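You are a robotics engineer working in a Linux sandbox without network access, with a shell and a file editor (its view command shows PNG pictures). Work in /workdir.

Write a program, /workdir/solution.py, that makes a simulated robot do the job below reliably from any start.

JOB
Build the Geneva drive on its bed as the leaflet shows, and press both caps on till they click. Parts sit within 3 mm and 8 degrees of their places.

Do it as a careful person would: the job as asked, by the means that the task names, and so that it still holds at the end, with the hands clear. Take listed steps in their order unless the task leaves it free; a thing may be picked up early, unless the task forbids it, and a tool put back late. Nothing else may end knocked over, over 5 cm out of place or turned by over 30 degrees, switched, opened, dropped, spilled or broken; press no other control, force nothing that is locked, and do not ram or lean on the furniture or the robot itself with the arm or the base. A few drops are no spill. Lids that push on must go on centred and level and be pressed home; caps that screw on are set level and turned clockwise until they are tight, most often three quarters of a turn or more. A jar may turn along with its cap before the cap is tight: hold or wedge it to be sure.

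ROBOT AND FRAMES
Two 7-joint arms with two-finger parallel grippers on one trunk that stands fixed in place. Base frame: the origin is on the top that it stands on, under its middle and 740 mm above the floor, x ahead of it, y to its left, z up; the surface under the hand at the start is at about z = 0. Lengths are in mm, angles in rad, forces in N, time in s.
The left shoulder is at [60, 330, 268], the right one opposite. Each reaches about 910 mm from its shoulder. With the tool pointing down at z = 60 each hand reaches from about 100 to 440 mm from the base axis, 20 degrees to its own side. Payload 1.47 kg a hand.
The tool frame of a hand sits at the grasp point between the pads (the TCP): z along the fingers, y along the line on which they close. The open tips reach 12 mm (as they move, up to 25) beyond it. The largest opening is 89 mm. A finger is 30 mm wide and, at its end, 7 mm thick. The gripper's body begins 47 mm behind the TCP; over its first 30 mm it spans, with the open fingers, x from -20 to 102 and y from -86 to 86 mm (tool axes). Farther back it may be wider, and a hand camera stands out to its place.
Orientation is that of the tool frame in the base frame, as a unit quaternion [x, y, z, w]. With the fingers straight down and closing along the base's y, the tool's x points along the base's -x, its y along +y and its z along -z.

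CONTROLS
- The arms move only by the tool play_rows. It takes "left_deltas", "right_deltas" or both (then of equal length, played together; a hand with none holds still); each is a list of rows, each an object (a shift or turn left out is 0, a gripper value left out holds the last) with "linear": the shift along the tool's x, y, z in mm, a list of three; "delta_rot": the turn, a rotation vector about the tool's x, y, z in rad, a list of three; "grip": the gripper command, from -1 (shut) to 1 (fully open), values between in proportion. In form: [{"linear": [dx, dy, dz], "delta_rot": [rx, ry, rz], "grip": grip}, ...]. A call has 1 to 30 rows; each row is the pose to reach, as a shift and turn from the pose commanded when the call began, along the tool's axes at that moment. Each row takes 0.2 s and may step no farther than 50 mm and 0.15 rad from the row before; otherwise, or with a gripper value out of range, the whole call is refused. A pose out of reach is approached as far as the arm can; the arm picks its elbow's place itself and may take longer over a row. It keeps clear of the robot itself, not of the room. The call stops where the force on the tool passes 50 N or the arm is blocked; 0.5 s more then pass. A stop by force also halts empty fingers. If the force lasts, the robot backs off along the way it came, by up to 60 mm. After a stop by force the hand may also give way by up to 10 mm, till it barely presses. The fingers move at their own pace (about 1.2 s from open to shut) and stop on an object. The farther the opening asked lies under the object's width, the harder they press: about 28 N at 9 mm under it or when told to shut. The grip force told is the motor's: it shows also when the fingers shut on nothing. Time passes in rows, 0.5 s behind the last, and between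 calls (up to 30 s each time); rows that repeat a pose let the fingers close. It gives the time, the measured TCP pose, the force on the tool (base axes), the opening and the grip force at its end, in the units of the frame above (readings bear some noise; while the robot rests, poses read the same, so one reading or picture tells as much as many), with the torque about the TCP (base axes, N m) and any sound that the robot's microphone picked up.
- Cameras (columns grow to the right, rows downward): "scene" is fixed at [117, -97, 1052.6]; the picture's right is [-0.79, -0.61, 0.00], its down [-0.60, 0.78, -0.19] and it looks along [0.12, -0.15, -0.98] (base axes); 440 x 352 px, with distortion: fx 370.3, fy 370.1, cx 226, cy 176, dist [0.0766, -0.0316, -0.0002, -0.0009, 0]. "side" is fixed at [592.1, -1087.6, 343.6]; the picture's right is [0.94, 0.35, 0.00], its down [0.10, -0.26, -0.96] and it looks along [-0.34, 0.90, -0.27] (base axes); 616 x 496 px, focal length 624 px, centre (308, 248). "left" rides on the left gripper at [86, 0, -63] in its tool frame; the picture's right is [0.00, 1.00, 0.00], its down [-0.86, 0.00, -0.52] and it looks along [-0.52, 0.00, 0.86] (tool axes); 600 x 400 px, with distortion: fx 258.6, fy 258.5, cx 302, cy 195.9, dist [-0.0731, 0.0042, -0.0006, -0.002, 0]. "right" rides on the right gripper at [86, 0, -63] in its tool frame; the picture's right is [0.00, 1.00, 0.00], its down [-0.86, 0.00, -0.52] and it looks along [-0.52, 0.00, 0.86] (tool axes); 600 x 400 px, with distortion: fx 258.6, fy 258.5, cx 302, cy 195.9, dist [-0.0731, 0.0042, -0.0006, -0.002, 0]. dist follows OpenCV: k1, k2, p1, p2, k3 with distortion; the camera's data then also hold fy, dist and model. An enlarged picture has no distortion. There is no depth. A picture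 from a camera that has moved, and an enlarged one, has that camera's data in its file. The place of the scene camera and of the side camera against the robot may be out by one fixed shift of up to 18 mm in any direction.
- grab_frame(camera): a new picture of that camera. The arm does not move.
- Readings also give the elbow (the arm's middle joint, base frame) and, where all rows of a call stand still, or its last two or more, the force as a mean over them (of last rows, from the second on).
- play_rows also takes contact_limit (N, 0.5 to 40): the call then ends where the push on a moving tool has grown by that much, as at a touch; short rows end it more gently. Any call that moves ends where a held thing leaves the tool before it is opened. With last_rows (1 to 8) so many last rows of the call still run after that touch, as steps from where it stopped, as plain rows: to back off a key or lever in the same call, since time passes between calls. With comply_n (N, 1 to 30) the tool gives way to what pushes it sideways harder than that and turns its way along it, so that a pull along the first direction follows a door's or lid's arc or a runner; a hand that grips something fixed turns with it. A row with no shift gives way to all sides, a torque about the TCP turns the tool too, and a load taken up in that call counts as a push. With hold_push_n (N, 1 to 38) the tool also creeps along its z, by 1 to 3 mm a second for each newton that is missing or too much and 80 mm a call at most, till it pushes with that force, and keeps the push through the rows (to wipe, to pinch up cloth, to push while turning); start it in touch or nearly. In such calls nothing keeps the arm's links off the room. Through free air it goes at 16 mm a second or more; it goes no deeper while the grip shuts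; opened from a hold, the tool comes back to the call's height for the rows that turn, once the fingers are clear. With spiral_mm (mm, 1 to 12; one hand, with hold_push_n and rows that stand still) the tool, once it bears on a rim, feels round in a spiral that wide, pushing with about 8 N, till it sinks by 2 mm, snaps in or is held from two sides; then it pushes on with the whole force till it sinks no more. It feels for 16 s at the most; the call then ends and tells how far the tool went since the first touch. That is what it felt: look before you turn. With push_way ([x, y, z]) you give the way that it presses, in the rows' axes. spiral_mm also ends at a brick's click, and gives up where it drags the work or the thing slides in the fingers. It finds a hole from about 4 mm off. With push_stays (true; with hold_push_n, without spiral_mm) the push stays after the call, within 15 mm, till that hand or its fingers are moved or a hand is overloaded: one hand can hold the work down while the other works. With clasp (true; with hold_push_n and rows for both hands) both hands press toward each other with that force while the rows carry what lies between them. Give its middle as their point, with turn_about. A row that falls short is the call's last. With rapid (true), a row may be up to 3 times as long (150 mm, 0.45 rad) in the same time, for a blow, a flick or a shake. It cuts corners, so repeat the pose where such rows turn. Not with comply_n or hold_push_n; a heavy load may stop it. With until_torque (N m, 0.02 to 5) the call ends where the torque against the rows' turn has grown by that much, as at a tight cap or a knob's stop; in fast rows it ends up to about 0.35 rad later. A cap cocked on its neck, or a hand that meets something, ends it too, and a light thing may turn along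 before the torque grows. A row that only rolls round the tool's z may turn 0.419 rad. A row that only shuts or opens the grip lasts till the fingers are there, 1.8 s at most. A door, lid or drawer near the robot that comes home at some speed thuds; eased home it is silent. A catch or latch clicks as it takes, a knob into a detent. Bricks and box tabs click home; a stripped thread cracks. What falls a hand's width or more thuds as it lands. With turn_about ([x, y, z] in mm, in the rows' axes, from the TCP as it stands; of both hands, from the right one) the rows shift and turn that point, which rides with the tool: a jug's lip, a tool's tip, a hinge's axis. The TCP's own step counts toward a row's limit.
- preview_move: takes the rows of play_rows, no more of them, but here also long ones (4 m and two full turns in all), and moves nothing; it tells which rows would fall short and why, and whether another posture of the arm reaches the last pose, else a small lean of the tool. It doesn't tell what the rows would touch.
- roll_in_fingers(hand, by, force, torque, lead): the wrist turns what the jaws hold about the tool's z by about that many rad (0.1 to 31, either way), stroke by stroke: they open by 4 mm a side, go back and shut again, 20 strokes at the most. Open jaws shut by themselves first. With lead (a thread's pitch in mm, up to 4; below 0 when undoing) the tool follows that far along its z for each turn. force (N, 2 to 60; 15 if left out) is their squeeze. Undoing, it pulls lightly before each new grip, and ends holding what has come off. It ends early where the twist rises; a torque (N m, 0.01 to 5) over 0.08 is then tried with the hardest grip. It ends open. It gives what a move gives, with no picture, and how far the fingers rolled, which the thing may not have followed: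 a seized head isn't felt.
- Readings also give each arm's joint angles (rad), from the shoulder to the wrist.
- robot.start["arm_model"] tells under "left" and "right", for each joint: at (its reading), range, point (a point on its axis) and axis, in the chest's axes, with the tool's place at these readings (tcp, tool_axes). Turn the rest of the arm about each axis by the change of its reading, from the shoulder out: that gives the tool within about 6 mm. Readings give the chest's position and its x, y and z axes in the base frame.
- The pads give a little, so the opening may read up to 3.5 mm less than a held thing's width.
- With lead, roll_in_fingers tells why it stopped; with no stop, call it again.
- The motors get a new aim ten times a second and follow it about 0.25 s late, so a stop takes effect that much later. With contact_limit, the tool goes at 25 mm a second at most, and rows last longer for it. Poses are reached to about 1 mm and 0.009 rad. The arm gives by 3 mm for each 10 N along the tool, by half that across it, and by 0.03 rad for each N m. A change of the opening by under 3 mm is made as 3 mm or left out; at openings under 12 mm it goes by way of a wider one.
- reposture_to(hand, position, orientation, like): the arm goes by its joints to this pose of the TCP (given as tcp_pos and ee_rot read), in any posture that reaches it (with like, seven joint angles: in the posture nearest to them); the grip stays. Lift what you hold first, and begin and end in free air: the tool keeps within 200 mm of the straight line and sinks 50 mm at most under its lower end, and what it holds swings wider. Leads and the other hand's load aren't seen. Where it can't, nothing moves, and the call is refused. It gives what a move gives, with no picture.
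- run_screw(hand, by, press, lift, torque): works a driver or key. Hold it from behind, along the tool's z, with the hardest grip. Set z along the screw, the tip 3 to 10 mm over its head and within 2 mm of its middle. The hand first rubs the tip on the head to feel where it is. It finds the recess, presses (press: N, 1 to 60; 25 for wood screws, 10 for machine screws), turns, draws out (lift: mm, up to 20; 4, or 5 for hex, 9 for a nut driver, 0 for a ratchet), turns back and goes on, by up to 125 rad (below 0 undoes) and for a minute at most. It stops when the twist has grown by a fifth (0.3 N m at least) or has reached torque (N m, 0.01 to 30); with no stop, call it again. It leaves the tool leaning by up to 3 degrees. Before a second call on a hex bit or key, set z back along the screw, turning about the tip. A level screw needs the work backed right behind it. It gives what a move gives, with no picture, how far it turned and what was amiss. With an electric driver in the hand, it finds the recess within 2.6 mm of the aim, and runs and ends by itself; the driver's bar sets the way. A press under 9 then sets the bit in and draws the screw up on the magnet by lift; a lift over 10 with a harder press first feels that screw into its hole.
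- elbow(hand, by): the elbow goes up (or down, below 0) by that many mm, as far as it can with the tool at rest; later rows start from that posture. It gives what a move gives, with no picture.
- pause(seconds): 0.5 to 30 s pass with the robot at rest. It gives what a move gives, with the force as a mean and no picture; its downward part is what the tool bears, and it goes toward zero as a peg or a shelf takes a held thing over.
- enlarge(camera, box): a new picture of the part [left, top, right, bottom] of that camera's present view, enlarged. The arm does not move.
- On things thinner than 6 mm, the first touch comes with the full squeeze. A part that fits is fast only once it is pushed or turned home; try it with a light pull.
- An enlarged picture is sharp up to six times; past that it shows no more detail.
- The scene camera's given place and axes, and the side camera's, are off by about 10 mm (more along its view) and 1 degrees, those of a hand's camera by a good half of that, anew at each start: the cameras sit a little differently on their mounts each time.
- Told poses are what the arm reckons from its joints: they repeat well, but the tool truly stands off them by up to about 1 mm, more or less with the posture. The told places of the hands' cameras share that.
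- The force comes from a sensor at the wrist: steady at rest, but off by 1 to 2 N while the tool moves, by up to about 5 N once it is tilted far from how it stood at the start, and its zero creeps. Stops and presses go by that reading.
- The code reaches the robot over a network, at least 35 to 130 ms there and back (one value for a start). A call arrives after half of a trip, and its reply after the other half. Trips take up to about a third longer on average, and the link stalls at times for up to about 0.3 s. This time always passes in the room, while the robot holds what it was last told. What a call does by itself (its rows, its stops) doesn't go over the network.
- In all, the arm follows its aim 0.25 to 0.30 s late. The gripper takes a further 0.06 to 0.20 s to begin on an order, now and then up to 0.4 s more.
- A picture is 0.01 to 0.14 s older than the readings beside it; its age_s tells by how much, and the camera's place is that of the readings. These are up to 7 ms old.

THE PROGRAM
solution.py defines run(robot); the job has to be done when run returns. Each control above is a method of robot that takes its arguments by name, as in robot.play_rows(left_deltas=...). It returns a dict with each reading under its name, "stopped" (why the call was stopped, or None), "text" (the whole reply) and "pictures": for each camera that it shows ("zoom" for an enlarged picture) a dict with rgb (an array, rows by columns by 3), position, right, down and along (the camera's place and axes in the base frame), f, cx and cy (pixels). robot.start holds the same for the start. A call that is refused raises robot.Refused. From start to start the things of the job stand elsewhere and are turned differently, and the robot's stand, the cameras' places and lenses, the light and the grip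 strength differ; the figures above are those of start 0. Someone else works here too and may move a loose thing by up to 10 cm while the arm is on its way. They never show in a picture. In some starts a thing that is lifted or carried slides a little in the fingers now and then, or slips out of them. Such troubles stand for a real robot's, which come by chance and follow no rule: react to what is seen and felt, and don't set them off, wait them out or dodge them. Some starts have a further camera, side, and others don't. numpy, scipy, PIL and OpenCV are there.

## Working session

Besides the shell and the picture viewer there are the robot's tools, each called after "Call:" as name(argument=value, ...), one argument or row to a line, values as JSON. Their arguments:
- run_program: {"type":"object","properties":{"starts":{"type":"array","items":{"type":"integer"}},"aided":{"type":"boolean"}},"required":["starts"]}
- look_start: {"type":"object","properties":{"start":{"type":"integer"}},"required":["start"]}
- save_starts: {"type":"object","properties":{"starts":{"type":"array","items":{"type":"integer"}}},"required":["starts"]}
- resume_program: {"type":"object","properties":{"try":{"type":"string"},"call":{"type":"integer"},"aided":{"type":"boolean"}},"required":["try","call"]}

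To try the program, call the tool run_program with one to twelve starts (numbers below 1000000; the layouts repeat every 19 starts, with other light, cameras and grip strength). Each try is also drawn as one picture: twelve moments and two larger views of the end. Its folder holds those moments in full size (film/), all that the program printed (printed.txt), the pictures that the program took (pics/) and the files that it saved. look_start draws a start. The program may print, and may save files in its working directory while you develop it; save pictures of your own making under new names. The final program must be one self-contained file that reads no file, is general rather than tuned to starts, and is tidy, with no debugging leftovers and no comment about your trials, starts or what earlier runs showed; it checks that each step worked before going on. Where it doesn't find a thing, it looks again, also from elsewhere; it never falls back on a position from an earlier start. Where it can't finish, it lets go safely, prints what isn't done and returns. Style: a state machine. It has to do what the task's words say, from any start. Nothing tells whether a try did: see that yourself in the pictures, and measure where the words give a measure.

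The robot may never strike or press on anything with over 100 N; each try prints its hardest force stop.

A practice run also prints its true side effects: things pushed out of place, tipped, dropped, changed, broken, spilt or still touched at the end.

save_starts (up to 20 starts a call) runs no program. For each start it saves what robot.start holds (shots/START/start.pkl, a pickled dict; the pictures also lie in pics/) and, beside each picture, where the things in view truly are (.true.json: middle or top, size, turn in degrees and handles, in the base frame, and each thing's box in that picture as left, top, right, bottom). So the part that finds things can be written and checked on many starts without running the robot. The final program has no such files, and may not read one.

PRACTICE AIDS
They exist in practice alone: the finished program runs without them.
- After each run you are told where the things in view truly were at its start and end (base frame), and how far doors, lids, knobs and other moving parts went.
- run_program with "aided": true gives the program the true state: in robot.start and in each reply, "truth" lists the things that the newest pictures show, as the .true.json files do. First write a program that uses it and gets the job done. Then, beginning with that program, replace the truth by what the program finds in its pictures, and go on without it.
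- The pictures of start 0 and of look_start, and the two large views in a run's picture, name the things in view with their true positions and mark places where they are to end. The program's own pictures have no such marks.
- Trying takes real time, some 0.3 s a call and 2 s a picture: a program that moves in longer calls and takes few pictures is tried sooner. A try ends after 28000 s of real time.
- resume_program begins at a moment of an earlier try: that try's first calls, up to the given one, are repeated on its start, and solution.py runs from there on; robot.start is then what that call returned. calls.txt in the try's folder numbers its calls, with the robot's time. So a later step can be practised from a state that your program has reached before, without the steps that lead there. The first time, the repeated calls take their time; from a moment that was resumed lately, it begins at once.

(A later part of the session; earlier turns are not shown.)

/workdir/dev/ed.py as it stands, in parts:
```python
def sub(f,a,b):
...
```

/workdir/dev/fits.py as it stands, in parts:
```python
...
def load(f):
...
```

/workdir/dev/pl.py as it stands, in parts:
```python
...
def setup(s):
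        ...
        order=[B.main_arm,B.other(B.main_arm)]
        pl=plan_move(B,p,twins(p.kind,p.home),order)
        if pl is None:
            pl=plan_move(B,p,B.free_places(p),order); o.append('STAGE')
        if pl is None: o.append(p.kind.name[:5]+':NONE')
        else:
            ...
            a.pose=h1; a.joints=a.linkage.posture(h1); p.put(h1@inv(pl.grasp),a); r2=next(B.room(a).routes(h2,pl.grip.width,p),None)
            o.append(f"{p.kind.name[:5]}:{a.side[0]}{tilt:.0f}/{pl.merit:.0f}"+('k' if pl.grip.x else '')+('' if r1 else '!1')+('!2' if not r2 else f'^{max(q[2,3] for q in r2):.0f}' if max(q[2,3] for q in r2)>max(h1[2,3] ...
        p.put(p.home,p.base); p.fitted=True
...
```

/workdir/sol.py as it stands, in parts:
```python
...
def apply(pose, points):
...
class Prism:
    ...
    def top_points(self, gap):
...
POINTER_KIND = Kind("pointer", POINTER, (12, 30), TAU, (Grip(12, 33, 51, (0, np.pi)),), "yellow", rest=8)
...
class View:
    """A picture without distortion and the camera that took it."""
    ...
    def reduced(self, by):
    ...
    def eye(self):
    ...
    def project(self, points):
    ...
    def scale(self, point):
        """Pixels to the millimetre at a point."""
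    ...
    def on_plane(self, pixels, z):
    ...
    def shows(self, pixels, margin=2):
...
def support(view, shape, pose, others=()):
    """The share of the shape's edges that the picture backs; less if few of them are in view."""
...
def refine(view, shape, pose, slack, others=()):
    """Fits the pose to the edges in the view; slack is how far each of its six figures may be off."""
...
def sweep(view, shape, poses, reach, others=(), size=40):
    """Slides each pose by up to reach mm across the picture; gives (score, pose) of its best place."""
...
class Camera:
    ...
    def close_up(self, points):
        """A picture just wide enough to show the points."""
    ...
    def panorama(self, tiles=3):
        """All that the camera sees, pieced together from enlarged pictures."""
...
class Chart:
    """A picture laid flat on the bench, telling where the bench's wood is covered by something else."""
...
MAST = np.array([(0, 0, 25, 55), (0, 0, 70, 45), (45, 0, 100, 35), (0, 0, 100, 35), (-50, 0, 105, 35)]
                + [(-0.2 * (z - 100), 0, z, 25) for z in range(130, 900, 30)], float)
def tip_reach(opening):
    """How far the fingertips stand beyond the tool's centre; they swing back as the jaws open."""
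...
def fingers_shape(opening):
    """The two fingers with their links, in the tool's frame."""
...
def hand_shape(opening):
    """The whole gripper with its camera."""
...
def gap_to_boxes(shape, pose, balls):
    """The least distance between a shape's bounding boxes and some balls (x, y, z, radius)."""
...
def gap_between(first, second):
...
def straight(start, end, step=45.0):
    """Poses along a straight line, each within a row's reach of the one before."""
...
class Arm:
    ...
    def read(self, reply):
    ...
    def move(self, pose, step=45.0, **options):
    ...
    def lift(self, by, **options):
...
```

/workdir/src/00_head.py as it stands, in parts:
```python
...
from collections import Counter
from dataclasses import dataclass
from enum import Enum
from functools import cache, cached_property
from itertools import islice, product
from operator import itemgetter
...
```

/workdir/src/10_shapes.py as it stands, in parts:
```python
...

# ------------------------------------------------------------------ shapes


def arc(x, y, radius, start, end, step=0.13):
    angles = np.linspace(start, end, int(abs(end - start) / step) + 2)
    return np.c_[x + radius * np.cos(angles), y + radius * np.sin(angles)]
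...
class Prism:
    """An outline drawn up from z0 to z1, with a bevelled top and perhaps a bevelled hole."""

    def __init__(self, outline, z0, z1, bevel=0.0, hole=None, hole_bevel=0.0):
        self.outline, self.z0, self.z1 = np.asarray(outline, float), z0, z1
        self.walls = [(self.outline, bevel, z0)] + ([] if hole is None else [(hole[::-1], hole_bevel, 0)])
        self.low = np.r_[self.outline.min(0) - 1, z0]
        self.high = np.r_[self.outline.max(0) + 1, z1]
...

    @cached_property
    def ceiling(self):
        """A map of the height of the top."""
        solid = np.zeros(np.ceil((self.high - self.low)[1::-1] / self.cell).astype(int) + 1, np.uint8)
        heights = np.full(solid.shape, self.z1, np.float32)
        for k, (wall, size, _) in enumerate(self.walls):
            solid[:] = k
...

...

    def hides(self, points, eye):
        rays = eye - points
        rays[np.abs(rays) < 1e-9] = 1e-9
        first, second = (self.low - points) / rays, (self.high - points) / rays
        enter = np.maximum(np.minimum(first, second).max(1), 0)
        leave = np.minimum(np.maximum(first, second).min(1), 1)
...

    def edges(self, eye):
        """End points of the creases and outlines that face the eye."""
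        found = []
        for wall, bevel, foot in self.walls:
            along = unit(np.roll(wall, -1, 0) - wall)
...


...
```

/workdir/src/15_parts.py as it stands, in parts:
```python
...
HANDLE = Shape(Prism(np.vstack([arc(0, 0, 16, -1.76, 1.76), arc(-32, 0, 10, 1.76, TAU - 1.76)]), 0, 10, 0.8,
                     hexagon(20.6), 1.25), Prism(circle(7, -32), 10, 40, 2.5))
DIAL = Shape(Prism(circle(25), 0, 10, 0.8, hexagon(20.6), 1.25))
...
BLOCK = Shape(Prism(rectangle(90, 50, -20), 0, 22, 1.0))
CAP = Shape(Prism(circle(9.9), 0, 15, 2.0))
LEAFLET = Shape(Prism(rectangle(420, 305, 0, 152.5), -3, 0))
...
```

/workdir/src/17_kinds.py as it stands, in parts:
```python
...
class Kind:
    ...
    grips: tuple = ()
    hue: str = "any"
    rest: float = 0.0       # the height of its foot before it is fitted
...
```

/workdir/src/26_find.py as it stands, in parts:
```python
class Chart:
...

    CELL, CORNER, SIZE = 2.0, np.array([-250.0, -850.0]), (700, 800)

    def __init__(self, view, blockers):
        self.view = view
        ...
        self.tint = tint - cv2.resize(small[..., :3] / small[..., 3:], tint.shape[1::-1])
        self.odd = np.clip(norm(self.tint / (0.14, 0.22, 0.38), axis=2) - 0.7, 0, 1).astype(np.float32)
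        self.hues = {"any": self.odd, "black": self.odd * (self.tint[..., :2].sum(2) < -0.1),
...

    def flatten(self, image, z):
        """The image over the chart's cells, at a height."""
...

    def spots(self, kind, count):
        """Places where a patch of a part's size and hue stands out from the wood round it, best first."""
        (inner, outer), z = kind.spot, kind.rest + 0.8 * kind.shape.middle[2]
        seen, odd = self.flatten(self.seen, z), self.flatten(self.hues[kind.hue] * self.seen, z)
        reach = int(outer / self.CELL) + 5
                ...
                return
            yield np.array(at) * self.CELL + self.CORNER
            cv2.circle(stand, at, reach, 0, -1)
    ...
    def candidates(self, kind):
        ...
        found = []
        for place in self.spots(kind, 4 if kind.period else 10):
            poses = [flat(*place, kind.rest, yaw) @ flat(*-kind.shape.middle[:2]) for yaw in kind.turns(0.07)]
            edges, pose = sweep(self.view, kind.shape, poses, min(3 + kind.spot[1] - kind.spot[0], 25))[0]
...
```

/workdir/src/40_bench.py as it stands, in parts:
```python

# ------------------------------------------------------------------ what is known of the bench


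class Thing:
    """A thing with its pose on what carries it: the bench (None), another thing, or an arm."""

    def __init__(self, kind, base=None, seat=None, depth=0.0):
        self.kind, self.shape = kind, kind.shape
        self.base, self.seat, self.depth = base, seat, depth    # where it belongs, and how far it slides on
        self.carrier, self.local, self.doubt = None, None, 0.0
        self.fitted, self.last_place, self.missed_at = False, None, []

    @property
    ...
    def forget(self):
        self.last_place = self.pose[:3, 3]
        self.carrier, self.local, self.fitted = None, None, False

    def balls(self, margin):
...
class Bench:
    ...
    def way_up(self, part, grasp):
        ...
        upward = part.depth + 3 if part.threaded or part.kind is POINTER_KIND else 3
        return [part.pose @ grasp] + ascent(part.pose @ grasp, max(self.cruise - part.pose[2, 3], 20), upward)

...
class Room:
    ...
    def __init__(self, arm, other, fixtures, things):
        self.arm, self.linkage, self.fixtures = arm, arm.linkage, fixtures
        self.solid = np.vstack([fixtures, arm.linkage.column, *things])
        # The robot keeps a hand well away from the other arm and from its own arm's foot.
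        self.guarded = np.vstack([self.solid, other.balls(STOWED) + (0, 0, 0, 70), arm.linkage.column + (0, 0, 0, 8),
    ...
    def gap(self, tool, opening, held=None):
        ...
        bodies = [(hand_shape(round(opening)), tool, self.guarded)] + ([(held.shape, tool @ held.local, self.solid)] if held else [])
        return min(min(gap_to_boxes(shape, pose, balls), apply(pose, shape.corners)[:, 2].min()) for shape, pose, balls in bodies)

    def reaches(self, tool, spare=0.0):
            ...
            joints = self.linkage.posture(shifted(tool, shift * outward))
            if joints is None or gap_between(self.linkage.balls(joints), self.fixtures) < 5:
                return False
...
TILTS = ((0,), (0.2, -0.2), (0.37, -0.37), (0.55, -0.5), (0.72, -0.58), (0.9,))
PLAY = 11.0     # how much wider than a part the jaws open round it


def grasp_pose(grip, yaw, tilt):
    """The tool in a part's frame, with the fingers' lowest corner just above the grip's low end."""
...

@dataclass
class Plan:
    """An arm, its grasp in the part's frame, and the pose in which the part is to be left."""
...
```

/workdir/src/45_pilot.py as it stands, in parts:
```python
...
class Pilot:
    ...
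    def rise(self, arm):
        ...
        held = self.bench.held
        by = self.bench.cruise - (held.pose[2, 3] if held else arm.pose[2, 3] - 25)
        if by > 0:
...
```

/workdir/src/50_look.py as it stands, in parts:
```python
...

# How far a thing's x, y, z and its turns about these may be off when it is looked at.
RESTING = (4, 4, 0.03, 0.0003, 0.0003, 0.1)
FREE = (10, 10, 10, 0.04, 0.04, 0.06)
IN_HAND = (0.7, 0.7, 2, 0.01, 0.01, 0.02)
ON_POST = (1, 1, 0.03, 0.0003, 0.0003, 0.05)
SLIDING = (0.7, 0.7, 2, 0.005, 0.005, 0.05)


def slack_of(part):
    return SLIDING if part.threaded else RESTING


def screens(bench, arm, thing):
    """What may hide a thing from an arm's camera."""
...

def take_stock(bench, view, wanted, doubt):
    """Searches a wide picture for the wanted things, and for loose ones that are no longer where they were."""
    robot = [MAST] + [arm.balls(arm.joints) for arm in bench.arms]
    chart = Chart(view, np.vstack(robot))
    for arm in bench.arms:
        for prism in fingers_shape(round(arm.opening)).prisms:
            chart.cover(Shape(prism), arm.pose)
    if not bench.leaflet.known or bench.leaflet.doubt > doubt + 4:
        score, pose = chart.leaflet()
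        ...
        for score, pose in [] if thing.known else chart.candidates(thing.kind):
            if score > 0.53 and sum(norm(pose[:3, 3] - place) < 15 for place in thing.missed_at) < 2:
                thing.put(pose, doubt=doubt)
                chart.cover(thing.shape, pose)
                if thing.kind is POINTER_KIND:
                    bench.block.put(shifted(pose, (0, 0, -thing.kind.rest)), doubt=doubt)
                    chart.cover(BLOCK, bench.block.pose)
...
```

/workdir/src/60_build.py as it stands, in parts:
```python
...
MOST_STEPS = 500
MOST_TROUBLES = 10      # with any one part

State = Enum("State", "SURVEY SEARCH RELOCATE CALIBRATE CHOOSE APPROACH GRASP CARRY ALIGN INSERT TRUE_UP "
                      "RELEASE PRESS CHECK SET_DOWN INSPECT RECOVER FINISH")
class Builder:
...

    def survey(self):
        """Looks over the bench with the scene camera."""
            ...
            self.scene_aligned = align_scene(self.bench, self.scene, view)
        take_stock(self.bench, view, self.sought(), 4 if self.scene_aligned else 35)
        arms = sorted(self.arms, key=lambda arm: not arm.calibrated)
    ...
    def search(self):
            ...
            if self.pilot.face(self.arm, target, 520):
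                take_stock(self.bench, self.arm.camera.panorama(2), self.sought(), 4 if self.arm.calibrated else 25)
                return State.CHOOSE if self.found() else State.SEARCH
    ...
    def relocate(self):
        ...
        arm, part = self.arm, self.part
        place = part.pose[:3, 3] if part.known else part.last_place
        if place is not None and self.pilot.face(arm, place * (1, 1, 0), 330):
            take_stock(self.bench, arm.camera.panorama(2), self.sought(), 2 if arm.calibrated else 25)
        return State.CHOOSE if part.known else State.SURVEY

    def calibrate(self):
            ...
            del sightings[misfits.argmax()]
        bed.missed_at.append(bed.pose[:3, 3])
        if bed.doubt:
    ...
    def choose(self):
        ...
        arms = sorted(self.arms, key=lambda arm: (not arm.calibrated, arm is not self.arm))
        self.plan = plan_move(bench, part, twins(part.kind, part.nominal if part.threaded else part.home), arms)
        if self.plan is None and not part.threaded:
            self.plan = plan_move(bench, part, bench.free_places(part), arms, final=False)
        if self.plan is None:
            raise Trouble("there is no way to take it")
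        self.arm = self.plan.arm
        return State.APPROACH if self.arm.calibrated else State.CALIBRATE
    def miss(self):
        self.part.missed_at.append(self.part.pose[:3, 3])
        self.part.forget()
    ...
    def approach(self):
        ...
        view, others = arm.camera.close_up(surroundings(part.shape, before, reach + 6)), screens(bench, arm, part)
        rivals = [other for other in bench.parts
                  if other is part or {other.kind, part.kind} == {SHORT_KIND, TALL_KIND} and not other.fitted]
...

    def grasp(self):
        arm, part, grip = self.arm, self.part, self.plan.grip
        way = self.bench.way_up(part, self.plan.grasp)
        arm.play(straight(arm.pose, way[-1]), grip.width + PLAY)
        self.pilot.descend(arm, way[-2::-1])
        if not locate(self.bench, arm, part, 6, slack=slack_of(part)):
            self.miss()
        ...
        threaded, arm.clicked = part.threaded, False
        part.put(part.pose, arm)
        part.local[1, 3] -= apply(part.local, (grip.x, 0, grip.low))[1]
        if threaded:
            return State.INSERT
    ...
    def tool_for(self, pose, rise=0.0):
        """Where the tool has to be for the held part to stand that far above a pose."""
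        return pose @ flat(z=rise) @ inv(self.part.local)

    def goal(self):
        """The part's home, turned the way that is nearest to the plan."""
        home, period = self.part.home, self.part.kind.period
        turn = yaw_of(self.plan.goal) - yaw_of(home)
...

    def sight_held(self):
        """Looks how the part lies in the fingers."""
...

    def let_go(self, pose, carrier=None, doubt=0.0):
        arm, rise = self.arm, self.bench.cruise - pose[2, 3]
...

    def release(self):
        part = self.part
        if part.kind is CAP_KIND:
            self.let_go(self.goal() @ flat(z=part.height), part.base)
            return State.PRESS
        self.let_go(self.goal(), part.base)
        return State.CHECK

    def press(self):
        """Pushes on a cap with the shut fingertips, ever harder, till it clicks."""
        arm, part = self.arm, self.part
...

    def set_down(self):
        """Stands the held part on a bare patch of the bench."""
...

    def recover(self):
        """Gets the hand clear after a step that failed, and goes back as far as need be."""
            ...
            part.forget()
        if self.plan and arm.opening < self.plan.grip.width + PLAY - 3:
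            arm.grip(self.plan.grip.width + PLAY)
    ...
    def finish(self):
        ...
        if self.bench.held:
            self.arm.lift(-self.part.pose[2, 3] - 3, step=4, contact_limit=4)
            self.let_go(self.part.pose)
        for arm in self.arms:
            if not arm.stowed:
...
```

View /workdir/v/m.jpg

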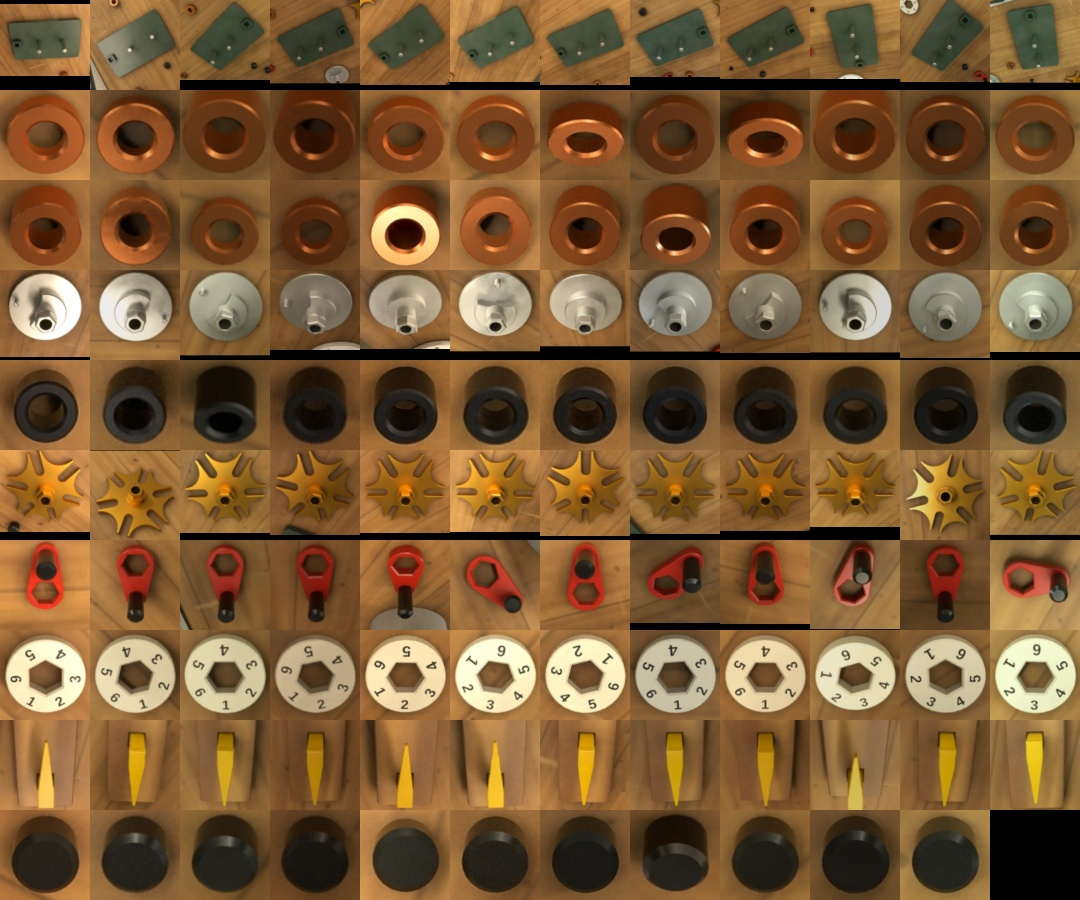

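```bash
cd /workdir; cat dev/p_survey.py | tail -22; ls dev; python3 - <<'E'
import pickle,glob
f=sorted(glob.glob('runs/009_*/survey.pkl'))[0]
import sys; sys.path.insert(0,'dev'); sys.path.insert(0,'.')
d=pickle.load(open(f,'rb')); print(type(d), d.keys() if isinstance(d,dict) else len(d))
E
```

```text
def run(robot):
    import pickle
    np.set_printoptions(precision=1, suppress=True)
    arms = {h: Arm(robot, h) for h in ("left", "right")}
    out = {}
    def sw(a, *st):
        P = a.swing(*st); ok = a.play(P); m0 = (a.pose - P[-1])[:3, 3]; txt = [k for k in a.reply if " hand" in k]
        a.read(robot.pause(seconds=0.5)); m1 = (a.pose - P[-1])[:3, 3]
        print(a.side[0], int(ok), m0, m1, txt)
        a.read(robot.elbow(hand=a.side, by=200))
    for h, a in arms.items():
        up = a.polar(); up[1] = min(up[1], 520); up[2] = 400
        sw(a, up, np.r_[(1 if h == "left" else -1) * np.pi / 2, 400, 420, np.clip(up[3], -1.2, 1.2), 0, 0, 0])
    pack = lambda v: dict(rgb=v.rgb, pose=v.pose, f=v.f, centre=v.centre, joints={h: a.joints for h, a in arms.items()})
    out["scene"] = pack(Camera(robot, "scene").panorama())
    a = arms["right"]
    sw(a, np.r_[1.0, 330, 400, 0, 0, 0.2, 0])
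    out["right"] = pack(a.camera.panorama(2))
    pickle.dump(out, open("survey.pkl", "wb"))
bedt.py
bias.py
cal.py
det.py
det2.py
det3.py
det4.py
dims.py
ed.py
fits.py
g1.py
g2.py
g3.py
g4.py
g5.py
inh.py
inh2.py
kin0.py
l.sh
lay.py
lf.py
m.py
p_self.py
p_survey.py
partt.py
pl.py
pl2.py
pl3.py
refit.py
s.py
self.pkl
self1.py
self2.py
sv.py
t2.py
tab.py
util.py
wrap.py
x_head.py
yawt.py
<class 'dict'> dict_keys(['scene', 'right'])
```

```bash
cd /workdir; cat > dev/tint.py <<'E'
from pl import *
import glob, collections
S=collections.defaultdict(list)
for f in sorted(glob.glob('runs/009_*/survey.pkl')+glob.glob('runs/010_*/survey.pkl')):
    s=int(f.split('start')[1].split('/')[0]); B,arms=setup(s); d=pickle.load(open(f,'rb'))['right']
    v=View(d['rgb'],d['pose'],d['f'],d['centre']); ch=Chart(v,np.zeros((0,4)))
    for th in [B.bed,B.block]+B.parts:
        sc,p=match(v,th.kind,th.pose,[],15,0,(4,4,2,.003,.003,.1))
        if sc<.5: continue
        pr=th.shape.prisms[-1 if th.kind is POINTER_KIND else 0]; pts=apply(p,pr.top_points(2 if th.shape.radius<40 else 5)); px=v.project(pts)
        if not v.shows(px).all(): continue
        t=ch.tint[px[:,1].astype(int),px[:,0].astype(int)]; S[th.kind.name].append(np.median(t,0))
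for k,a in S.items(): print(k,len(a),'min',np.min(a,0),'med',np.median(a,0),'max',np.max(a,0))
E
python3 dev/tint.py
```

```text
bed 12 min [-0.47 -0.27 -0.39] med [-0.45 -0.27 -0.32] max [-0.39 -0.25 -0.24]
pointer block 11 min [-0.03 -0.05 -0.04] med [-0.01 -0.03  0.05] max [-0.   -0.01  0.15]
short collar 15 min [ 0.1   0.03 -0.52] med [ 0.22  0.13 -0.38] max [0.26 0.23 0.17]
tall collar 13 min [-0.18 -0.13 -0.56] med [ 0.22  0.13 -0.39] max [0.26 0.22 0.53]
crank wheel 18 min [-0.29 -0.49  0.26] med [-0.28 -0.41  0.5 ] max [-0.25 -0.39  0.76]
roller 17 min [-0.19 -0.38 -1.15] med [-0.09 -0.21 -0.93] max [-0.01 -0.1  -0.39]
star wheel 9 min [-0.03  0.42 -0.28] med [ 0.03  0.59 -0.13] max [0.06 0.65 0.33]
handle 19 min [ 0.35 -0.29 -0.6 ] med [ 0.83 -0.15 -0.46] max [ 0.95 -0.1  -0.1 ]
dial 12 min [-0.29 -0.44  0.53] med [-0.27 -0.37  0.65] max [-0.23 -0.29  0.78]
pointer 12 min [-0.3   0.16  0.11] med [-0.09  0.5   0.37] max [-0.08  1.13  0.5 ]
cap 26 min [-0.26 -0.4  -1.16] med [-0.23 -0.33 -1.03] max [-0.19 -0.28 -0.12]
```

```bash
cd /workdir; cp -r src src_021; python3 - <<'E'
import sys; sys.path.insert(0,'/workdir/dev')
from ed import sub
# ---- shapes seen from below
sub('src/10_shapes.py','''    """An outline drawn up from z0 to z1, with a bevelled top and perhaps a bevelled hole."""

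    def __init__(self, outline, z0, z1, bevel=0.0, hole=None, hole_bevel=0.0):
        self.outline, self.z0, self.z1 = np.asarray(outline, float), z0, z1
        self.walls = [(self.outline, bevel, z0)] + ([] if hole is None else [(hole[::-1], hole_bevel, 0)])
''','''    """An outline drawn up from z0 to z1, with a bevel and perhaps a bevelled hole; under holds these for its foot."""

    def __init__(self, outline, z0, z1, bevel=0.0, hole=None, hole_bevel=0.0, under=None):
        self.outline, self.z0, self.z1 = np.asarray(outline, float), z0, z1
        self.walls = [(self.outline, bevel, z0)] + ([] if hole is None else [(hole[::-1], hole_bevel, min(z0, 0))])
        self.under = under or (bevel, hole, hole_bevel)
''')
sub('src/10_shapes.py','''    @cached_property
    def ceiling(self):''','''    @cached_property
    def mirrored(self):
        return Prism(self.outline, -self.z1, -self.z0, *self.under)

    @cached_property
    def ceiling(self):''')
sub('src/10_shapes.py','''    def hides(self, points, eye):
        rays = eye - points
''','''    def hides(self, points, eye):
        if eye[2] < self.z0:
            return self.mirrored.hides(points * MIRROR, eye * MIRROR)
        rays = eye - points
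''')
sub('src/10_shapes.py','''        found = []
        for wall, bevel, foot in self.walls:''','''        if eye[2] < self.z0:
            return self.mirrored.edges(eye * MIRROR) * MIRROR
        found = []
        for wall, bevel, foot in self.walls:''')
sub('src/10_shapes.py','''# ------------------------------------------------------------------ shapes

''','''# ------------------------------------------------------------------ shapes

MIRROR = np.array([1, 1, -1])

''')
sub('src/10_shapes.py','''    def hides(self, points, eye):
        return np.any(''','''    def lowest(self, pose):
        return apply(pose, self.corners)[:, 2].min()

    def standing(self, rotation):
        """Its pose when it is turned so and touches the bench, with its middle over the origin."""
        x, y, _ = rotation @ self.middle
        return frame((-x, -y, -(self.corners @ rotation[2]).min()), rotation)

    def hides(self, points, eye):
        return np.any(''')
sub('src/15_parts.py','Prism(circle(7, -32), 10, 40, 2.5))','Prism(circle(7, -32), 10, 40, 2.5, under=(0,)))')
sub('src/15_parts.py','Prism(circle(9.9), 0, 15, 2.0))','Prism(circle(9.9), 0, 15, 2.0, under=(0.6, circle(6.1), 1.4)))')
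s=open('/workdir/src/17_kinds.py').read()
a=s.index('    hue: str = "any"'); 
s=s[:a]+'''    tint: tuple = ()        # its redness, yellowness and brightness against the bench's wood
    hue: str = "any"        # narrows the search for it in a wide picture
    sides: tuple = ()       # the ways, in its own frame, that may point down when it has fallen over
    steady: float = 0.6     # from how steep a lean it falls back on its foot
    rest: float = 0.0       # the height of its foot before it is fitted

    def turns(self, step):
        return np.arange(0, self.period, step) if self.period else np.zeros(1)


WOOD, SHADE, GREEN = (0, 0, 0), (0.03, 0.05, -0.4), (-0.45, -0.27, -0.32)
COPPER, PALE, BLACK = (0.24, 0.14, -0.4), (-0.28, -0.39, 0.55), (-0.12, -0.2, -1.1)
GOLD, YELLOW, RED = (0.03, 0.59, -0.1), (-0.08, 0.7, 0.2), (0.8, -0.15, -0.46)
FOOT, RIM, TOP = (0, 0, -1), (1, 0, 0), (0, 0, 1)

BED_KIND = Kind("bed", BED, (60, 122), TAU)
STAR_KIND = Kind("star wheel", STAR, (32, 61), TAU / 6, (Grip(28, 8, 24),), GOLD)
CRANK_KIND = Kind("crank wheel", CRANK, (38, 46), TAU, (Grip(24, 19, 33),), PALE)
DIAL_KIND = Kind("dial", DIAL, (24, 27), TAU / 6, (Grip(50, 0, 10),), PALE)
HANDLE_KIND = Kind("handle", HANDLE, (15, 34), TAU, (Grip(32, 0, 10, (0, np.pi)), Grip(14, 16, 38, x=-32)), RED,
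                   sides=((-0.19, 0.98, 0.11), (-0.19, -0.98, 0.11), (0.57, 0, 0.82)))
POINTER_KIND = Kind("pointer", POINTER, (12, 30), TAU, (Grip(12, 33, 51, (0, np.pi)), Grip(12, 18, 46, (TAU / 4, -TAU / 4))),
                    YELLOW, "yellow", sides=((0, 1, 0), (0, -1, 0), (-46, 0, -37), RIM, TOP), steady=0.02, rest=8)
TALL_KIND = Kind("tall collar", TALL_COLLAR, (12, 17), 0, (Grip(26, 1, 17),), COPPER, sides=(RIM,))
SHORT_KIND = Kind("short collar", SHORT_COLLAR, (12, 15), 0, (Grip(26, 0, 8),), COPPER, sides=(RIM,))
CAP_KIND = Kind("cap", CAP, (9, 13), 0, (Grip(20, 1, 13),), BLACK, "black", sides=(RIM, TOP))
ROLLER_KIND = Kind("roller", ROLLER, (5, 8), 0, (Grip(12, 1, 10),), BLACK, "black", sides=(RIM,))
BLOCK_KIND = Kind("pointer block", BLOCK, (25, 52), TAU)
LEAFLET_KIND = Kind("leaflet", LEAFLET, (0, 0), TAU)
SEARCH_ORDER = (BED_KIND, STAR_KIND, CRANK_KIND, DIAL_KIND, HANDLE_KIND, POINTER_KIND, CAP_KIND, TALL_KIND, SHORT_KIND, ROLLER_KIND)
'''
open('/workdir/src/17_kinds.py','w').write(s)

# ---- chart: likeness
sub('src/26_find.py','''    CELL, CORNER, SIZE = 2.0, np.array([-250.0, -850.0]), (700, 800)
''','''    CELL, CORNER, SIZE = 2.0, np.array([-250.0, -850.0]), (700, 800)
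    GRAIN = np.array([0.14, 0.22, 0.38])    # how much the wood's own tint varies
''')
sub('src/26_find.py','norm(self.tint / (0.14, 0.22, 0.38), axis=2)','norm(self.tint / self.GRAIN, axis=2)')
sub('src/26_find.py','''    def flatten(self''','''    def likeness(self, tint):
        """Where the picture has a tint rather than that of the wood or the bed."""
        own, *grounds = (norm((self.tint - other) / self.GRAIN, axis=2) for other in (tint, WOOD, SHADE, GREEN))
        return np.float32(own < np.min(grounds, axis=0).clip(0, 3))

    def flatten(self''')
sub('src/26_find.py','''    def spots(self, kind, count):
        """Places where a patch of a part's size and hue stands out from the wood round it, best first."""
        (inner, outer), z = kind.spot, kind.rest + 0.8 * kind.shape.middle[2]
        seen, odd = self.flatten(self.seen, z), self.flatten(self.hues[kind.hue] * self.seen, z)''','''    def spots(self, kind, marked, count):
        """Places where the marked pixels make a patch of a part's size, best first."""
        (inner, outer), z = kind.spot, kind.rest + 0.8 * kind.shape.middle[2]
        seen, odd = self.flatten(self.seen, z), self.flatten(marked * self.seen, z)''')
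sub('src/26_find.py','yield np.array(at) * self.CELL + self.CORNER','yield np.r_[np.array(at) * self.CELL + self.CORNER, z]')
sub('src/26_find.py','''        for place in self.spots(kind, 4 if kind.period else 10):
            poses = [flat(*place, kind.rest, yaw)''','''        for place in self.spots(kind, self.hues[kind.hue], 4 if kind.period else 10):
            poses = [flat(*place[:2], kind.rest, yaw)''')

# ---- looking
sub('src/50_look.py','''def take_stock(bench, view, wanted, doubt):
    """Searches a wide picture for the wanted things, and for loose ones that are no longer where they were."""
    robot = [MAST] + [arm.balls(arm.joints) for arm in bench.arms]
    chart = Chart(view, np.vstack(robot))
    for arm in bench.arms:
        for prism in fingers_shape(round(arm.opening)).prisms:
            chart.cover(Shape(prism), arm.pose)
    if not''','''def leaning(down):
    """The least turn that makes a direction point down."""
    axis = np.cross(down, FOOT)
    return spin(np.arctan2(norm(axis), np.dot(down, FOOT)) * (unit(axis) if axis.any() else np.array([0, 1, 0])))


def find_pose(view, kind, place, others, reach):
    """The best fit of a part that lies anyhow near a place, as (score, pose, slack)."""
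    shape, pixel = kind.shape, view.project(place)
    coarse = view.reduced(int(np.clip(shape.radius * view.scale(place) / 35, 1, 6)))

    def fits(downs, floor, slack, count):
        poses = []
        for down in downs:
            stance = shape.standing(leaning(down))
            x, y, _ = view.on_plane(pixel, floor + apply(stance, shape.middle)[2])[0]
            poses += [flat(x, y, floor, yaw) @ stance for yaw in (kind.turns(0.1) if down in (FOOT, TOP) else np.arange(0, TAU, 0.1))]
        for _, start in sweep(view, shape, poses, reach, (), 30)[:count]:
            pose = refine(view, shape, refine(coarse, shape, start, slack, others), slack, others)
            yield support(view, shape, pose, others), weigh_range(view, shape, pose, start, slack), slack

    floors = {0} | {round(at[2, 3] + prism.z1) for other, at in others[1:] for prism in other.prisms
                    if (prism.high - prism.low)[:2].min() > 35 and other.near(at, place, reach)}
    stances = [FOOT, *kind.sides]
    best = max((fit for down in stances for floor in floors for fit in fits([down], floor, RESTING, 3)), key=itemgetter(0))
    if best[0] < 0.75:
        stances += [(np.sin(lean) * np.cos(way), np.sin(lean) * np.sin(way), -np.cos(lean))
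                    for lean in (0.25, 0.5, 0.75) for way in kind.turns(0.25 / lean)]
        propped = max((fit for floor in (4, 22, 42) for fit in fits(stances, floor, PROPPED, 5)), key=itemgetter(0))
        if propped[0] > best[0] + 0.08:
            return propped
    return best


def chart_of(bench, view):
    """A wide picture's chart, without the robot."""
    chart = Chart(view, np.vstack([MAST] + [arm.balls(arm.joints) for arm in bench.arms]))
    for arm in bench.arms:
        for prism in fingers_shape(round(arm.opening)).prisms:
            chart.cover(Shape(prism), arm.pose)
    return chart


def suspect(bench, view, part):
    """Where a wide picture shows a patch of a part's colour that nothing else accounts for; or None."""
    chart = chart_of(bench, view)
    likeness = chart.likeness(part.kind.tint)
    if bench.leaflet.known:
        chart.cover(LEAFLET, bench.leaflet.pose @ LEAFLET_LEAN)
    alike = [(Shape(prism), thing.pose) for thing in bench.things() for prism in thing.shape.prisms
             if chart.sample(likeness, apply(thing.pose, prism.top_points(3))).mean() > 0.4]
    for shape, pose in alike:
        chart.cover(shape, pose)
    return next((place for place in chart.spots(part.kind, likeness, 6) if not part.misses(place)), None)


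def take_stock(bench, view, wanted, doubt):
    """Searches a wide picture for the wanted things, and for loose ones that are no longer where they were."""
    chart = chart_of(bench, view)
    if not''')
sub('src/50_look.py','sum(norm(pose[:3, 3] - place) < 15 for place in thing.missed_at) < 2:','thing.misses(apply(pose, thing.shape.middle)) < 2:')
sub('src/50_look.py','''                if thing.kind is POINTER_KIND:
                    bench.block''','''                if thing.kind is POINTER_KIND and not thing.handled:
                    bench.block''')
sub('src/50_look.py','''def slack_of(part):
    return SLIDING if part.threaded else RESTING


''','')
sub('src/50_look.py','''# How far a thing's x, y, z and its turns about these may be off when it is looked at.
RESTING = (4, 4, 0.03, 0.0003, 0.0003, 0.1)
FREE = (10, 10, 10, 0.04, 0.04, 0.06)
IN_HAND = (0.7, 0.7, 2, 0.01, 0.01, 0.02)
ON_POST = (1, 1, 0.03, 0.0003, 0.0003, 0.05)
SLIDING = (0.7, 0.7, 2, 0.005, 0.005, 0.05)

''','')
sub('src/40_bench.py','''what is known of the bench

''','''what is known of the bench

# How far a thing's x, y, z and its turns about these may be off when it is looked at.
RESTING = (4, 4, 0.03, 0.0003, 0.0003, 0.1)
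PROPPED = (4, 4, 3, 0.1, 0.1, 0.1)
FREE = (10, 10, 10, 0.04, 0.04, 0.06)
IN_HAND = (0.7, 0.7, 2, 0.01, 0.01, 0.02)
ON_POST = (1, 1, 0.03, 0.0003, 0.0003, 0.05)
SLIDING = (0.7, 0.7, 2, 0.005, 0.005, 0.05)

''')
sub('src/50_look.py','''and other.near(at, place, reach)}''','''and gap_to_boxes(Shape(prism), at, np.array([(*place[:2], at[2, 3] + prism.z1, 0)])) < 25}''')

# ---- things
sub('src/40_bench.py','''        self.carrier, self.local, self.doubt = None, None, 0.0
        self.fitted, self.last_place, self.missed_at = False, None, []
''','''        self.carrier, self.local, self.doubt, self.slack = None, None, 0.0, RESTING
        self.fitted = self.handled = self.strayed = False       # a strayed part may lie any way up
        self.last_place, self.missed_at = None, []
''')
sub('src/40_bench.py','''        self.last_place = self.pose[:3, 3]
        self.carrier, self.local, self.fitted = None, None, False
''','''        self.last_place = self.middle
        self.carrier, self.local, self.fitted, self.strayed = None, None, False, True

    def misses(self, place):
        """How often it was looked for in vain at a place."""
        return sum(norm((place - other)[:2]) < 15 for other in self.missed_at)
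''')
sub('src/40_bench.py','''        return min(min(gap_to_boxes(shape, pose, balls), apply(pose, shape.corners)[:, 2].min()) for''','''        return min(min(gap_to_boxes(shape, pose, balls), shape.lowest(pose)) for''')
sub('src/40_bench.py','''ascent(part.pose @ grasp, max(self.cruise - part.pose[2, 3], 20), upward)''','''ascent(part.pose @ grasp, max(self.cruise - part.shape.lowest(part.pose), 20), upward)''')
sub('src/40_bench.py','''        self.arm, self.linkage, self.fixtures = arm, arm.linkage, fixtures
        self.solid = np.vstack([fixtures, arm.linkage.column, *things])
''','''        self.arm, self.linkage = arm, arm.linkage
        self.solid = np.vstack([fixtures, arm.linkage.column, *things])
        self.tall = np.vstack([fixtures, *(balls[balls[:, 2] > 55][::5] for balls in things)])
''')
sub('src/40_bench.py','gap_between(self.linkage.balls(joints), self.fixtures)','gap_between(self.linkage.balls(joints), self.tall)')
s=open('/workdir/src/40_bench.py').read()
a=s.index('PLAY = 11.0'); b=s.index('def grasp_pose')
s=s[:a]+'''STEEPEST = 1.1              # the most that the tool tilts to stand a part up
PLAYS = (11.0, 5.0)         # how much wider than a part the jaws open round it: as a rule, and where room is short


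'''+s[b:]
a=s.index('@dataclass\nclass Plan')
s=s[:a]+'''def nearest_twin(kind, pose, other):
    """Of the poses in which a part looks as it does in the given one, the nearest to the other."""
    turn = yaw_of(inv(pose) @ other)
    return pose @ flat(yaw=turn - (wrap(turn, kind.period) if kind.period else 0))


def stance_for(part, rotation, grasp, opening):
    """A held part's pose, turned so, as low over the origin as it and the hand can go."""
    pose = part.shape.standing(rotation)
    return shifted(pose, (0, 0, max(1 - hand_shape(round(opening)).lowest(pose @ grasp), 0)))


def righting_ways(part, play):
    """Grasps on a part that lies over and the stances that they can turn it to, as (merit, grip, grasp, stance)."""
    up, floor = part.pose[2, :3], part.shape.lowest(part.pose)
    for grip in part.kind.grips:
        middle = np.array([grip.x, 0, (grip.low + grip.high) / 2])
        for yaw, pick, along, deep in product(grip.yaws, (0, -0.13, -0.3, -0.5), (4, 7, 11, 16, 21, 26), (2.5, 3.5, 5, 7)):
            ahead, aside, _ = up @ spin((0, 0, yaw))
            over = np.arctan2(-ahead, up[2]) % TAU
            if abs(aside) > 0.135 or over > np.pi + 0.2:
                continue
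            axes, short = pointing_down(yaw, over + pick), max(over + pick - STEEPEST, 0)
            grasp = frame(middle - axes @ (along - 15, 0, tip_reach(grip.width) - deep), axes)
            stance = stance_for(part, pointing_down(yaw, over + pick - short) @ axes.T, grasp, grip.width + play)
            if fingers_shape(grip.width).lowest(part.pose @ grasp) > floor + 1.2 and part.shape.lowest(stance) < 2.5:
                hold = min(along, 30 - along, 1.5 * deep, 7)
                yield round(hold - 3 * short - (10 + 20 * short) * (short > part.kind.steady)), grip, grasp, stance


@dataclass
class Plan:
    """An arm, its grasp in the part's frame, and the pose in which the part is to be left."""

    arm: Arm
    grip: Grip
    grasp: np.ndarray
    opening: float
    goal: np.ndarray
    final: bool = False     # else the part is only set down where it can be taken anew


def best_goal(room, goals, grasp, opening, cruise):
    """The best of the goals to bring a held part down to, as (merit, goal), or None."""
    rated = [(room.rate(goal @ grasp, opening, shifted(goal @ grasp, (0, 0, cruise - goal[2, 3]))), goal) for goal in goals]
    return max((item for item in rated if item[0] is not None), key=itemgetter(0), default=None)


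class Planner:
    """Finds a way for one of the arms, the first if it can, to move a part."""

    def __init__(self, bench, part, arms):
        self.bench, self.part = bench, part
        self.rooms = [(bench.room(arm, [part]), bench.room(arm, without=[part])) for arm in arms]

    def best(self, choice, ways, play):
        """The best plan for an arm among some (grip, grasp, goals), or None."""
        (here, there), part = self.rooms[choice], self.part
        picks = [(here.rate(part.pose @ grasp, grip.width + play, self.bench.way_up(part, grasp)[-1]), grip, grasp, goals)
                 for grip, grasp, goals in ways if (part.pose @ grasp)[2, 2] < -0.5]
        plans = []
        for merit, grip, grasp, goals in sorted((pick for pick in picks if pick[0] is not None), key=lambda pick: -pick[0]):
            end = best_goal(there, goals, grasp, grip.width + play, self.bench.cruise)
            if end:
                plans.append((merit + end[0], Plan(here.arm, grip, grasp, grip.width + play, end[1])))
            if len(plans) * len(goals) >= 16:
                break
        return max(plans, key=itemgetter(0))[1] if plans else None

    def to(self, goals, play):
        """Plans to take the part to one of the goals, the least tilted first."""
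        for level, choice in sorted(np.ndindex(len(TILTS), len(self.rooms)), key=lambda pair: pair[0] + 1.5 * pair[1]):
            for grip in self.part.kind.grips:
                yield self.best(choice, [(grip, grasp_pose(grip, yaw, tilt), goals) for tilt in TILTS[level] for yaw in grip.yaws], play)

    def upright(self, places, play):
        """Plans to stand the part up at one of the places, or at least to turn it that way."""
        ways = sorted(righting_ways(self.part, play), key=lambda way: -way[0])
        for _, group in groupby(ways, key=itemgetter(0)):
            group = [(grip, grasp, [place @ stance for place in places]) for _, grip, grasp, stance in group]
            for choice in range(len(self.rooms)):
                yield self.best(choice, group, play)

    def plan(self):
        """Straight to the part's home if that can be done, else to a better place on the bench."""
        part, places = self.part, [] if self.part.threaded else self.bench.free_places(self.part)
        for play in PLAYS:
            for plan in filter(None, self.to(twins(part.kind, part.nominal if part.threaded else part.home), play)):
                return replace(plan, final=True)
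            for plan in filter(None, self.to(places, play) if part.pose[2, 2] > 0.75 else self.upright(places, play)):
                return plan
        return None
'''
open('/workdir/src/40_bench.py','w').write(s)
sub('src/00_head.py','from dataclasses import dataclass','from dataclasses import dataclass, replace')
sub('src/00_head.py','from itertools import islice, product','from itertools import groupby, islice, product')
sub('src/45_pilot.py','(held.pose[2, 3] if held else','(held.shape.lowest(held.pose) if held else')

# ---- the state machine
f='src/60_build.py'
sub(f,'"SURVEY SEARCH RELOCATE CALIBRATE CHOOSE APPROACH GRASP CARRY ALIGN INSERT TRUE_UP "','"SURVEY SEARCH RELOCATE EXAMINE CALIBRATE CHOOSE APPROACH GRASP CARRY ALIGN INSERT TRUE_UP "')
sub(f,'MOST_TROUBLES = 10 ','MOST_TROUBLES = 16 ')
sub(f,'''    def survey(self):''','''    def scan(self, view, doubt):
        """Searches a wide picture; the part that is due may also be known by its colour alone."""
        part = self.part
        take_stock(self.bench, view, self.sought(), doubt)
        place = suspect(self.bench, view, part) if part and not part.known else None
        if place is not None:
            part.put(frame(place - part.shape.middle), doubt=doubt + 10)
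            part.strayed = True

    def survey(self):''')
sub(f,'take_stock(self.bench, view, self.sought(), 4 if self.scene_aligned else 35)','self.scan(view, 4 if self.scene_aligned else 35)')
sub(f,'take_stock(self.bench, self.arm.camera.panorama(2), self.sought(), 4 if self.arm.calibrated else 25)','self.scan(self.arm.camera.panorama(2), 4 if self.arm.calibrated else 25)')
sub(f,'''        place = part.pose[:3, 3] if part.known else part.last_place
        if place is not None and self.pilot.face(arm, place * (1, 1, 0), 330):
            take_stock(self.bench, arm.camera.panorama(2), self.sought(), 2 if arm.calibrated else 25)
        return State.CHOOSE if part.known else State.SURVEY
''','''        place = part.middle if part.known else part.last_place
        for turn in () if place is None else (0, 1.6, -1.6):
            if self.pilot.face(arm, place * (1, 1, 0), 330, turn):
                self.scan(arm.camera.panorama(2), 2 if arm.calibrated else 25)
            if part.known:
                return State.CHOOSE
        return State.SURVEY

    def examine(self):
        """Finds out how a part lies that has strayed, looking from several sides if need be."""
        arm, part, fits = self.arm, self.part, []
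        place, reach = part.middle, 15 + part.doubt
        for turn in (0, 1.6, -1.6):
            if max((fit[0] for fit in fits), default=0) < 0.65 and self.pilot.face(arm, place, 230, turn):
                view = arm.camera.close_up(place + (reach + part.shape.radius) * np.vstack([np.eye(3), -np.eye(3)]))
                fits.append(find_pose(view, part.kind, place, screens(self.bench, arm, part), reach))
        score, pose, slack = max(fits, key=itemgetter(0), default=(0, None, None))
        if score < 0.5:
            self.miss()
        part.put(pose)
        part.slack, part.strayed = slack, False
        return State.CHOOSE
''')
sub(f,'bed.missed_at.append(bed.pose[:3, 3])','bed.missed_at.append(bed.middle)')
sub(f,'self.part.missed_at.append(self.part.pose[:3, 3])','self.part.missed_at.append(self.part.middle)')
s=open('/workdir/'+f).read()
a=s.index('        self.plan = plan_move(bench, part, twins'); b=s.index('        if self.plan is None:\n            raise')
s=s[:a]+'''        if part.strayed:
            self.arm = arms[0]
            return State.EXAMINE
        self.plan = Planner(bench, part, arms).plan()
'''+s[b:]
s=s.replace('''        if self.plan is None:
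            raise Trouble("there is no way''','''        if self.plan is None:
            part.strayed = not part.threaded
            raise Trouble("there is no way''')
a=s.index('        rivals = [other'); b=s.index('    def grasp(self)')
s=s[:a]+'''        rivals = [other for other in bench.parts if other is part
                  or {other.kind, part.kind} == {SHORT_KIND, TALL_KIND} and not (other.handled or part.handled)]
        fits = {rival: match(view, rival.kind, before, others, reach, np.pi if part.doubt else 0.12, part.slack) for rival in rivals}
        found = max(fits, key=lambda rival: fits[rival][0])
        score, pose = fits[found]
        if score < 0.45:
            self.miss()
        if found is not part:
            part.local, part.doubt = found.local, found.doubt
            found.put(pose)
            return State.CHOOSE
        part.put(nearest_twin(part.kind, pose, before), part.carrier)
        if part.kind is POINTER_KIND and part.slack is RESTING and abs(pose[2, 3] - part.kind.rest) < 1 and pose[2, 2] > 0.99:
            bench.block.put(shifted(pose, (0, 0, -part.kind.rest)))
        moved, turned = norm(part.middle - apply(before, part.shape.middle)), norm(rotvec(part.pose @ inv(before)))
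        return State.GRASP if moved < 8 and turned < 0.12 else State.CHOOSE

'''+s[b:]
s=s.replace('grip.width + PLAY)','self.plan.opening)').replace('self.plan.self.plan.opening','self.plan.opening').replace('self.plan.grip.width + PLAY - 3','self.plan.opening - 3')
s=s.replace('slack=slack_of(part)','slack=part.slack')
s=s.replace('''        part.put(part.pose, arm)
        part.local[1, 3] -= apply(part.local, (grip.x, 0, grip.low))[1]''','''        part.put(part.pose, arm)
        part.handled, part.missed_at = True, []
        part.local[1, 3] -= apply(part.local, (grip.x, 0, grip.low))[1]''')
s=s.replace('return pose @ flat(z=rise) @ inv(self.part.local)','return shifted(pose, (0, 0, rise)) @ inv(self.part.local)')
a=s.index('        home, period = self.part.home'); b=s.index('    def sight_held')
s=s[:a]+'''        return nearest_twin(self.part.kind, self.part.home, self.plan.goal)

'''+s[b:]
a=s.index('    def let_go('); b=s.index('    def press(')
s=s[:a]+'''    def release(self):
        arm, part = self.arm, self.part
        pose = shifted(self.goal(), (0, 0, part.height if part.kind is CAP_KIND else 0))
        arm.grip(self.plan.opening)
        part.put(pose, part.base)
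        part.slack = SLIDING
        arm.lift(self.bench.cruise - pose[2, 3], step=15)
        return State.PRESS if part.kind is CAP_KIND else State.CHECK

'''+s[b:]
a=s.index('    def set_down('); b=s.index('    def recover(')
s=s[:a]+'''    def lay_down(self):
        """Lowers the held part till it touches, lets go of it and draws back."""
        arm, part = self.arm, self.part
        arm.lift(-part.shape.lowest(part.pose) - 4, step=1.5, contact_limit=2.5)
        arm.grip(self.plan.opening)
        part.put(flat(*part.middle[:2]) @ part.shape.standing(np.eye(3)), doubt=5)
        part.strayed = True
        arm.move(arm.pose @ flat(z=-35), 10)
        arm.lift(self.bench.cruise + 25 - arm.pose[2, 3], step=20)

    def set_down(self):
        """Takes the held part to a bare patch of the bench."""
        arm, part, bench, grasp = self.arm, self.part, self.bench, inv(self.part.local)
        stance = stance_for(part, self.plan.goal[:3, :3], grasp, self.plan.opening)
        end = best_goal(bench.room(arm), [place @ stance for place in bench.free_places(part)], grasp, self.plan.opening, bench.cruise)
        if end is None:
            raise Trouble("there is no place to set it down")
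        self.pilot.go(arm, self.tool_for(end[1], bench.cruise))
        self.sight_held()
        self.pilot.descend(arm, straight(arm.pose, self.tool_for(end[1], 7), 15))
        self.lay_down()
        self.troubles[part] += 1
        return State.CHOOSE

'''+s[b:]
s=s.replace('''            self.arm.lift(-self.part.pose[2, 3] - 3, step=4, contact_limit=4)
            self.let_go(self.part.pose)
''','''            self.lay_down()
''')
open('/workdir/'+f,'w').write(s)
E
./dbuild.sh; grep -n "PLAY\b\|let_go\|plan_move" src/*.py; python3 - <<'E'
s=open('/workdir/dev/pl.py').read()
a=s.index("        pl=plan_move(B,p,twins"); b=s.index("        if pl is None: o.append(p.kind")
s=s[:a]+"        pl=Planner(B,p,order).plan()\n        if pl and not pl.final: o.append('STAGE')\n"+s[b:]
s=s.replace("/{pl.merit:.0f}","/{pl.opening-pl.grip.width:.0f}")
open('/workdir/dev/pl.py','w').write(s)
E
python3 dev/pl.py 2 4 14
```

```text
2 short:r-33/11 crank:r-21/11 5s
4 short:l11/11 tall :l11/11 crank:l-11/11 rolle:l0/11 star :l32/11 handl:l0/11 dial:l0/11 point:l0/11 cap:l11/11 cap:l0/11 7s
14 crank:r-21/11^250 handl:r-21/11 5s
```

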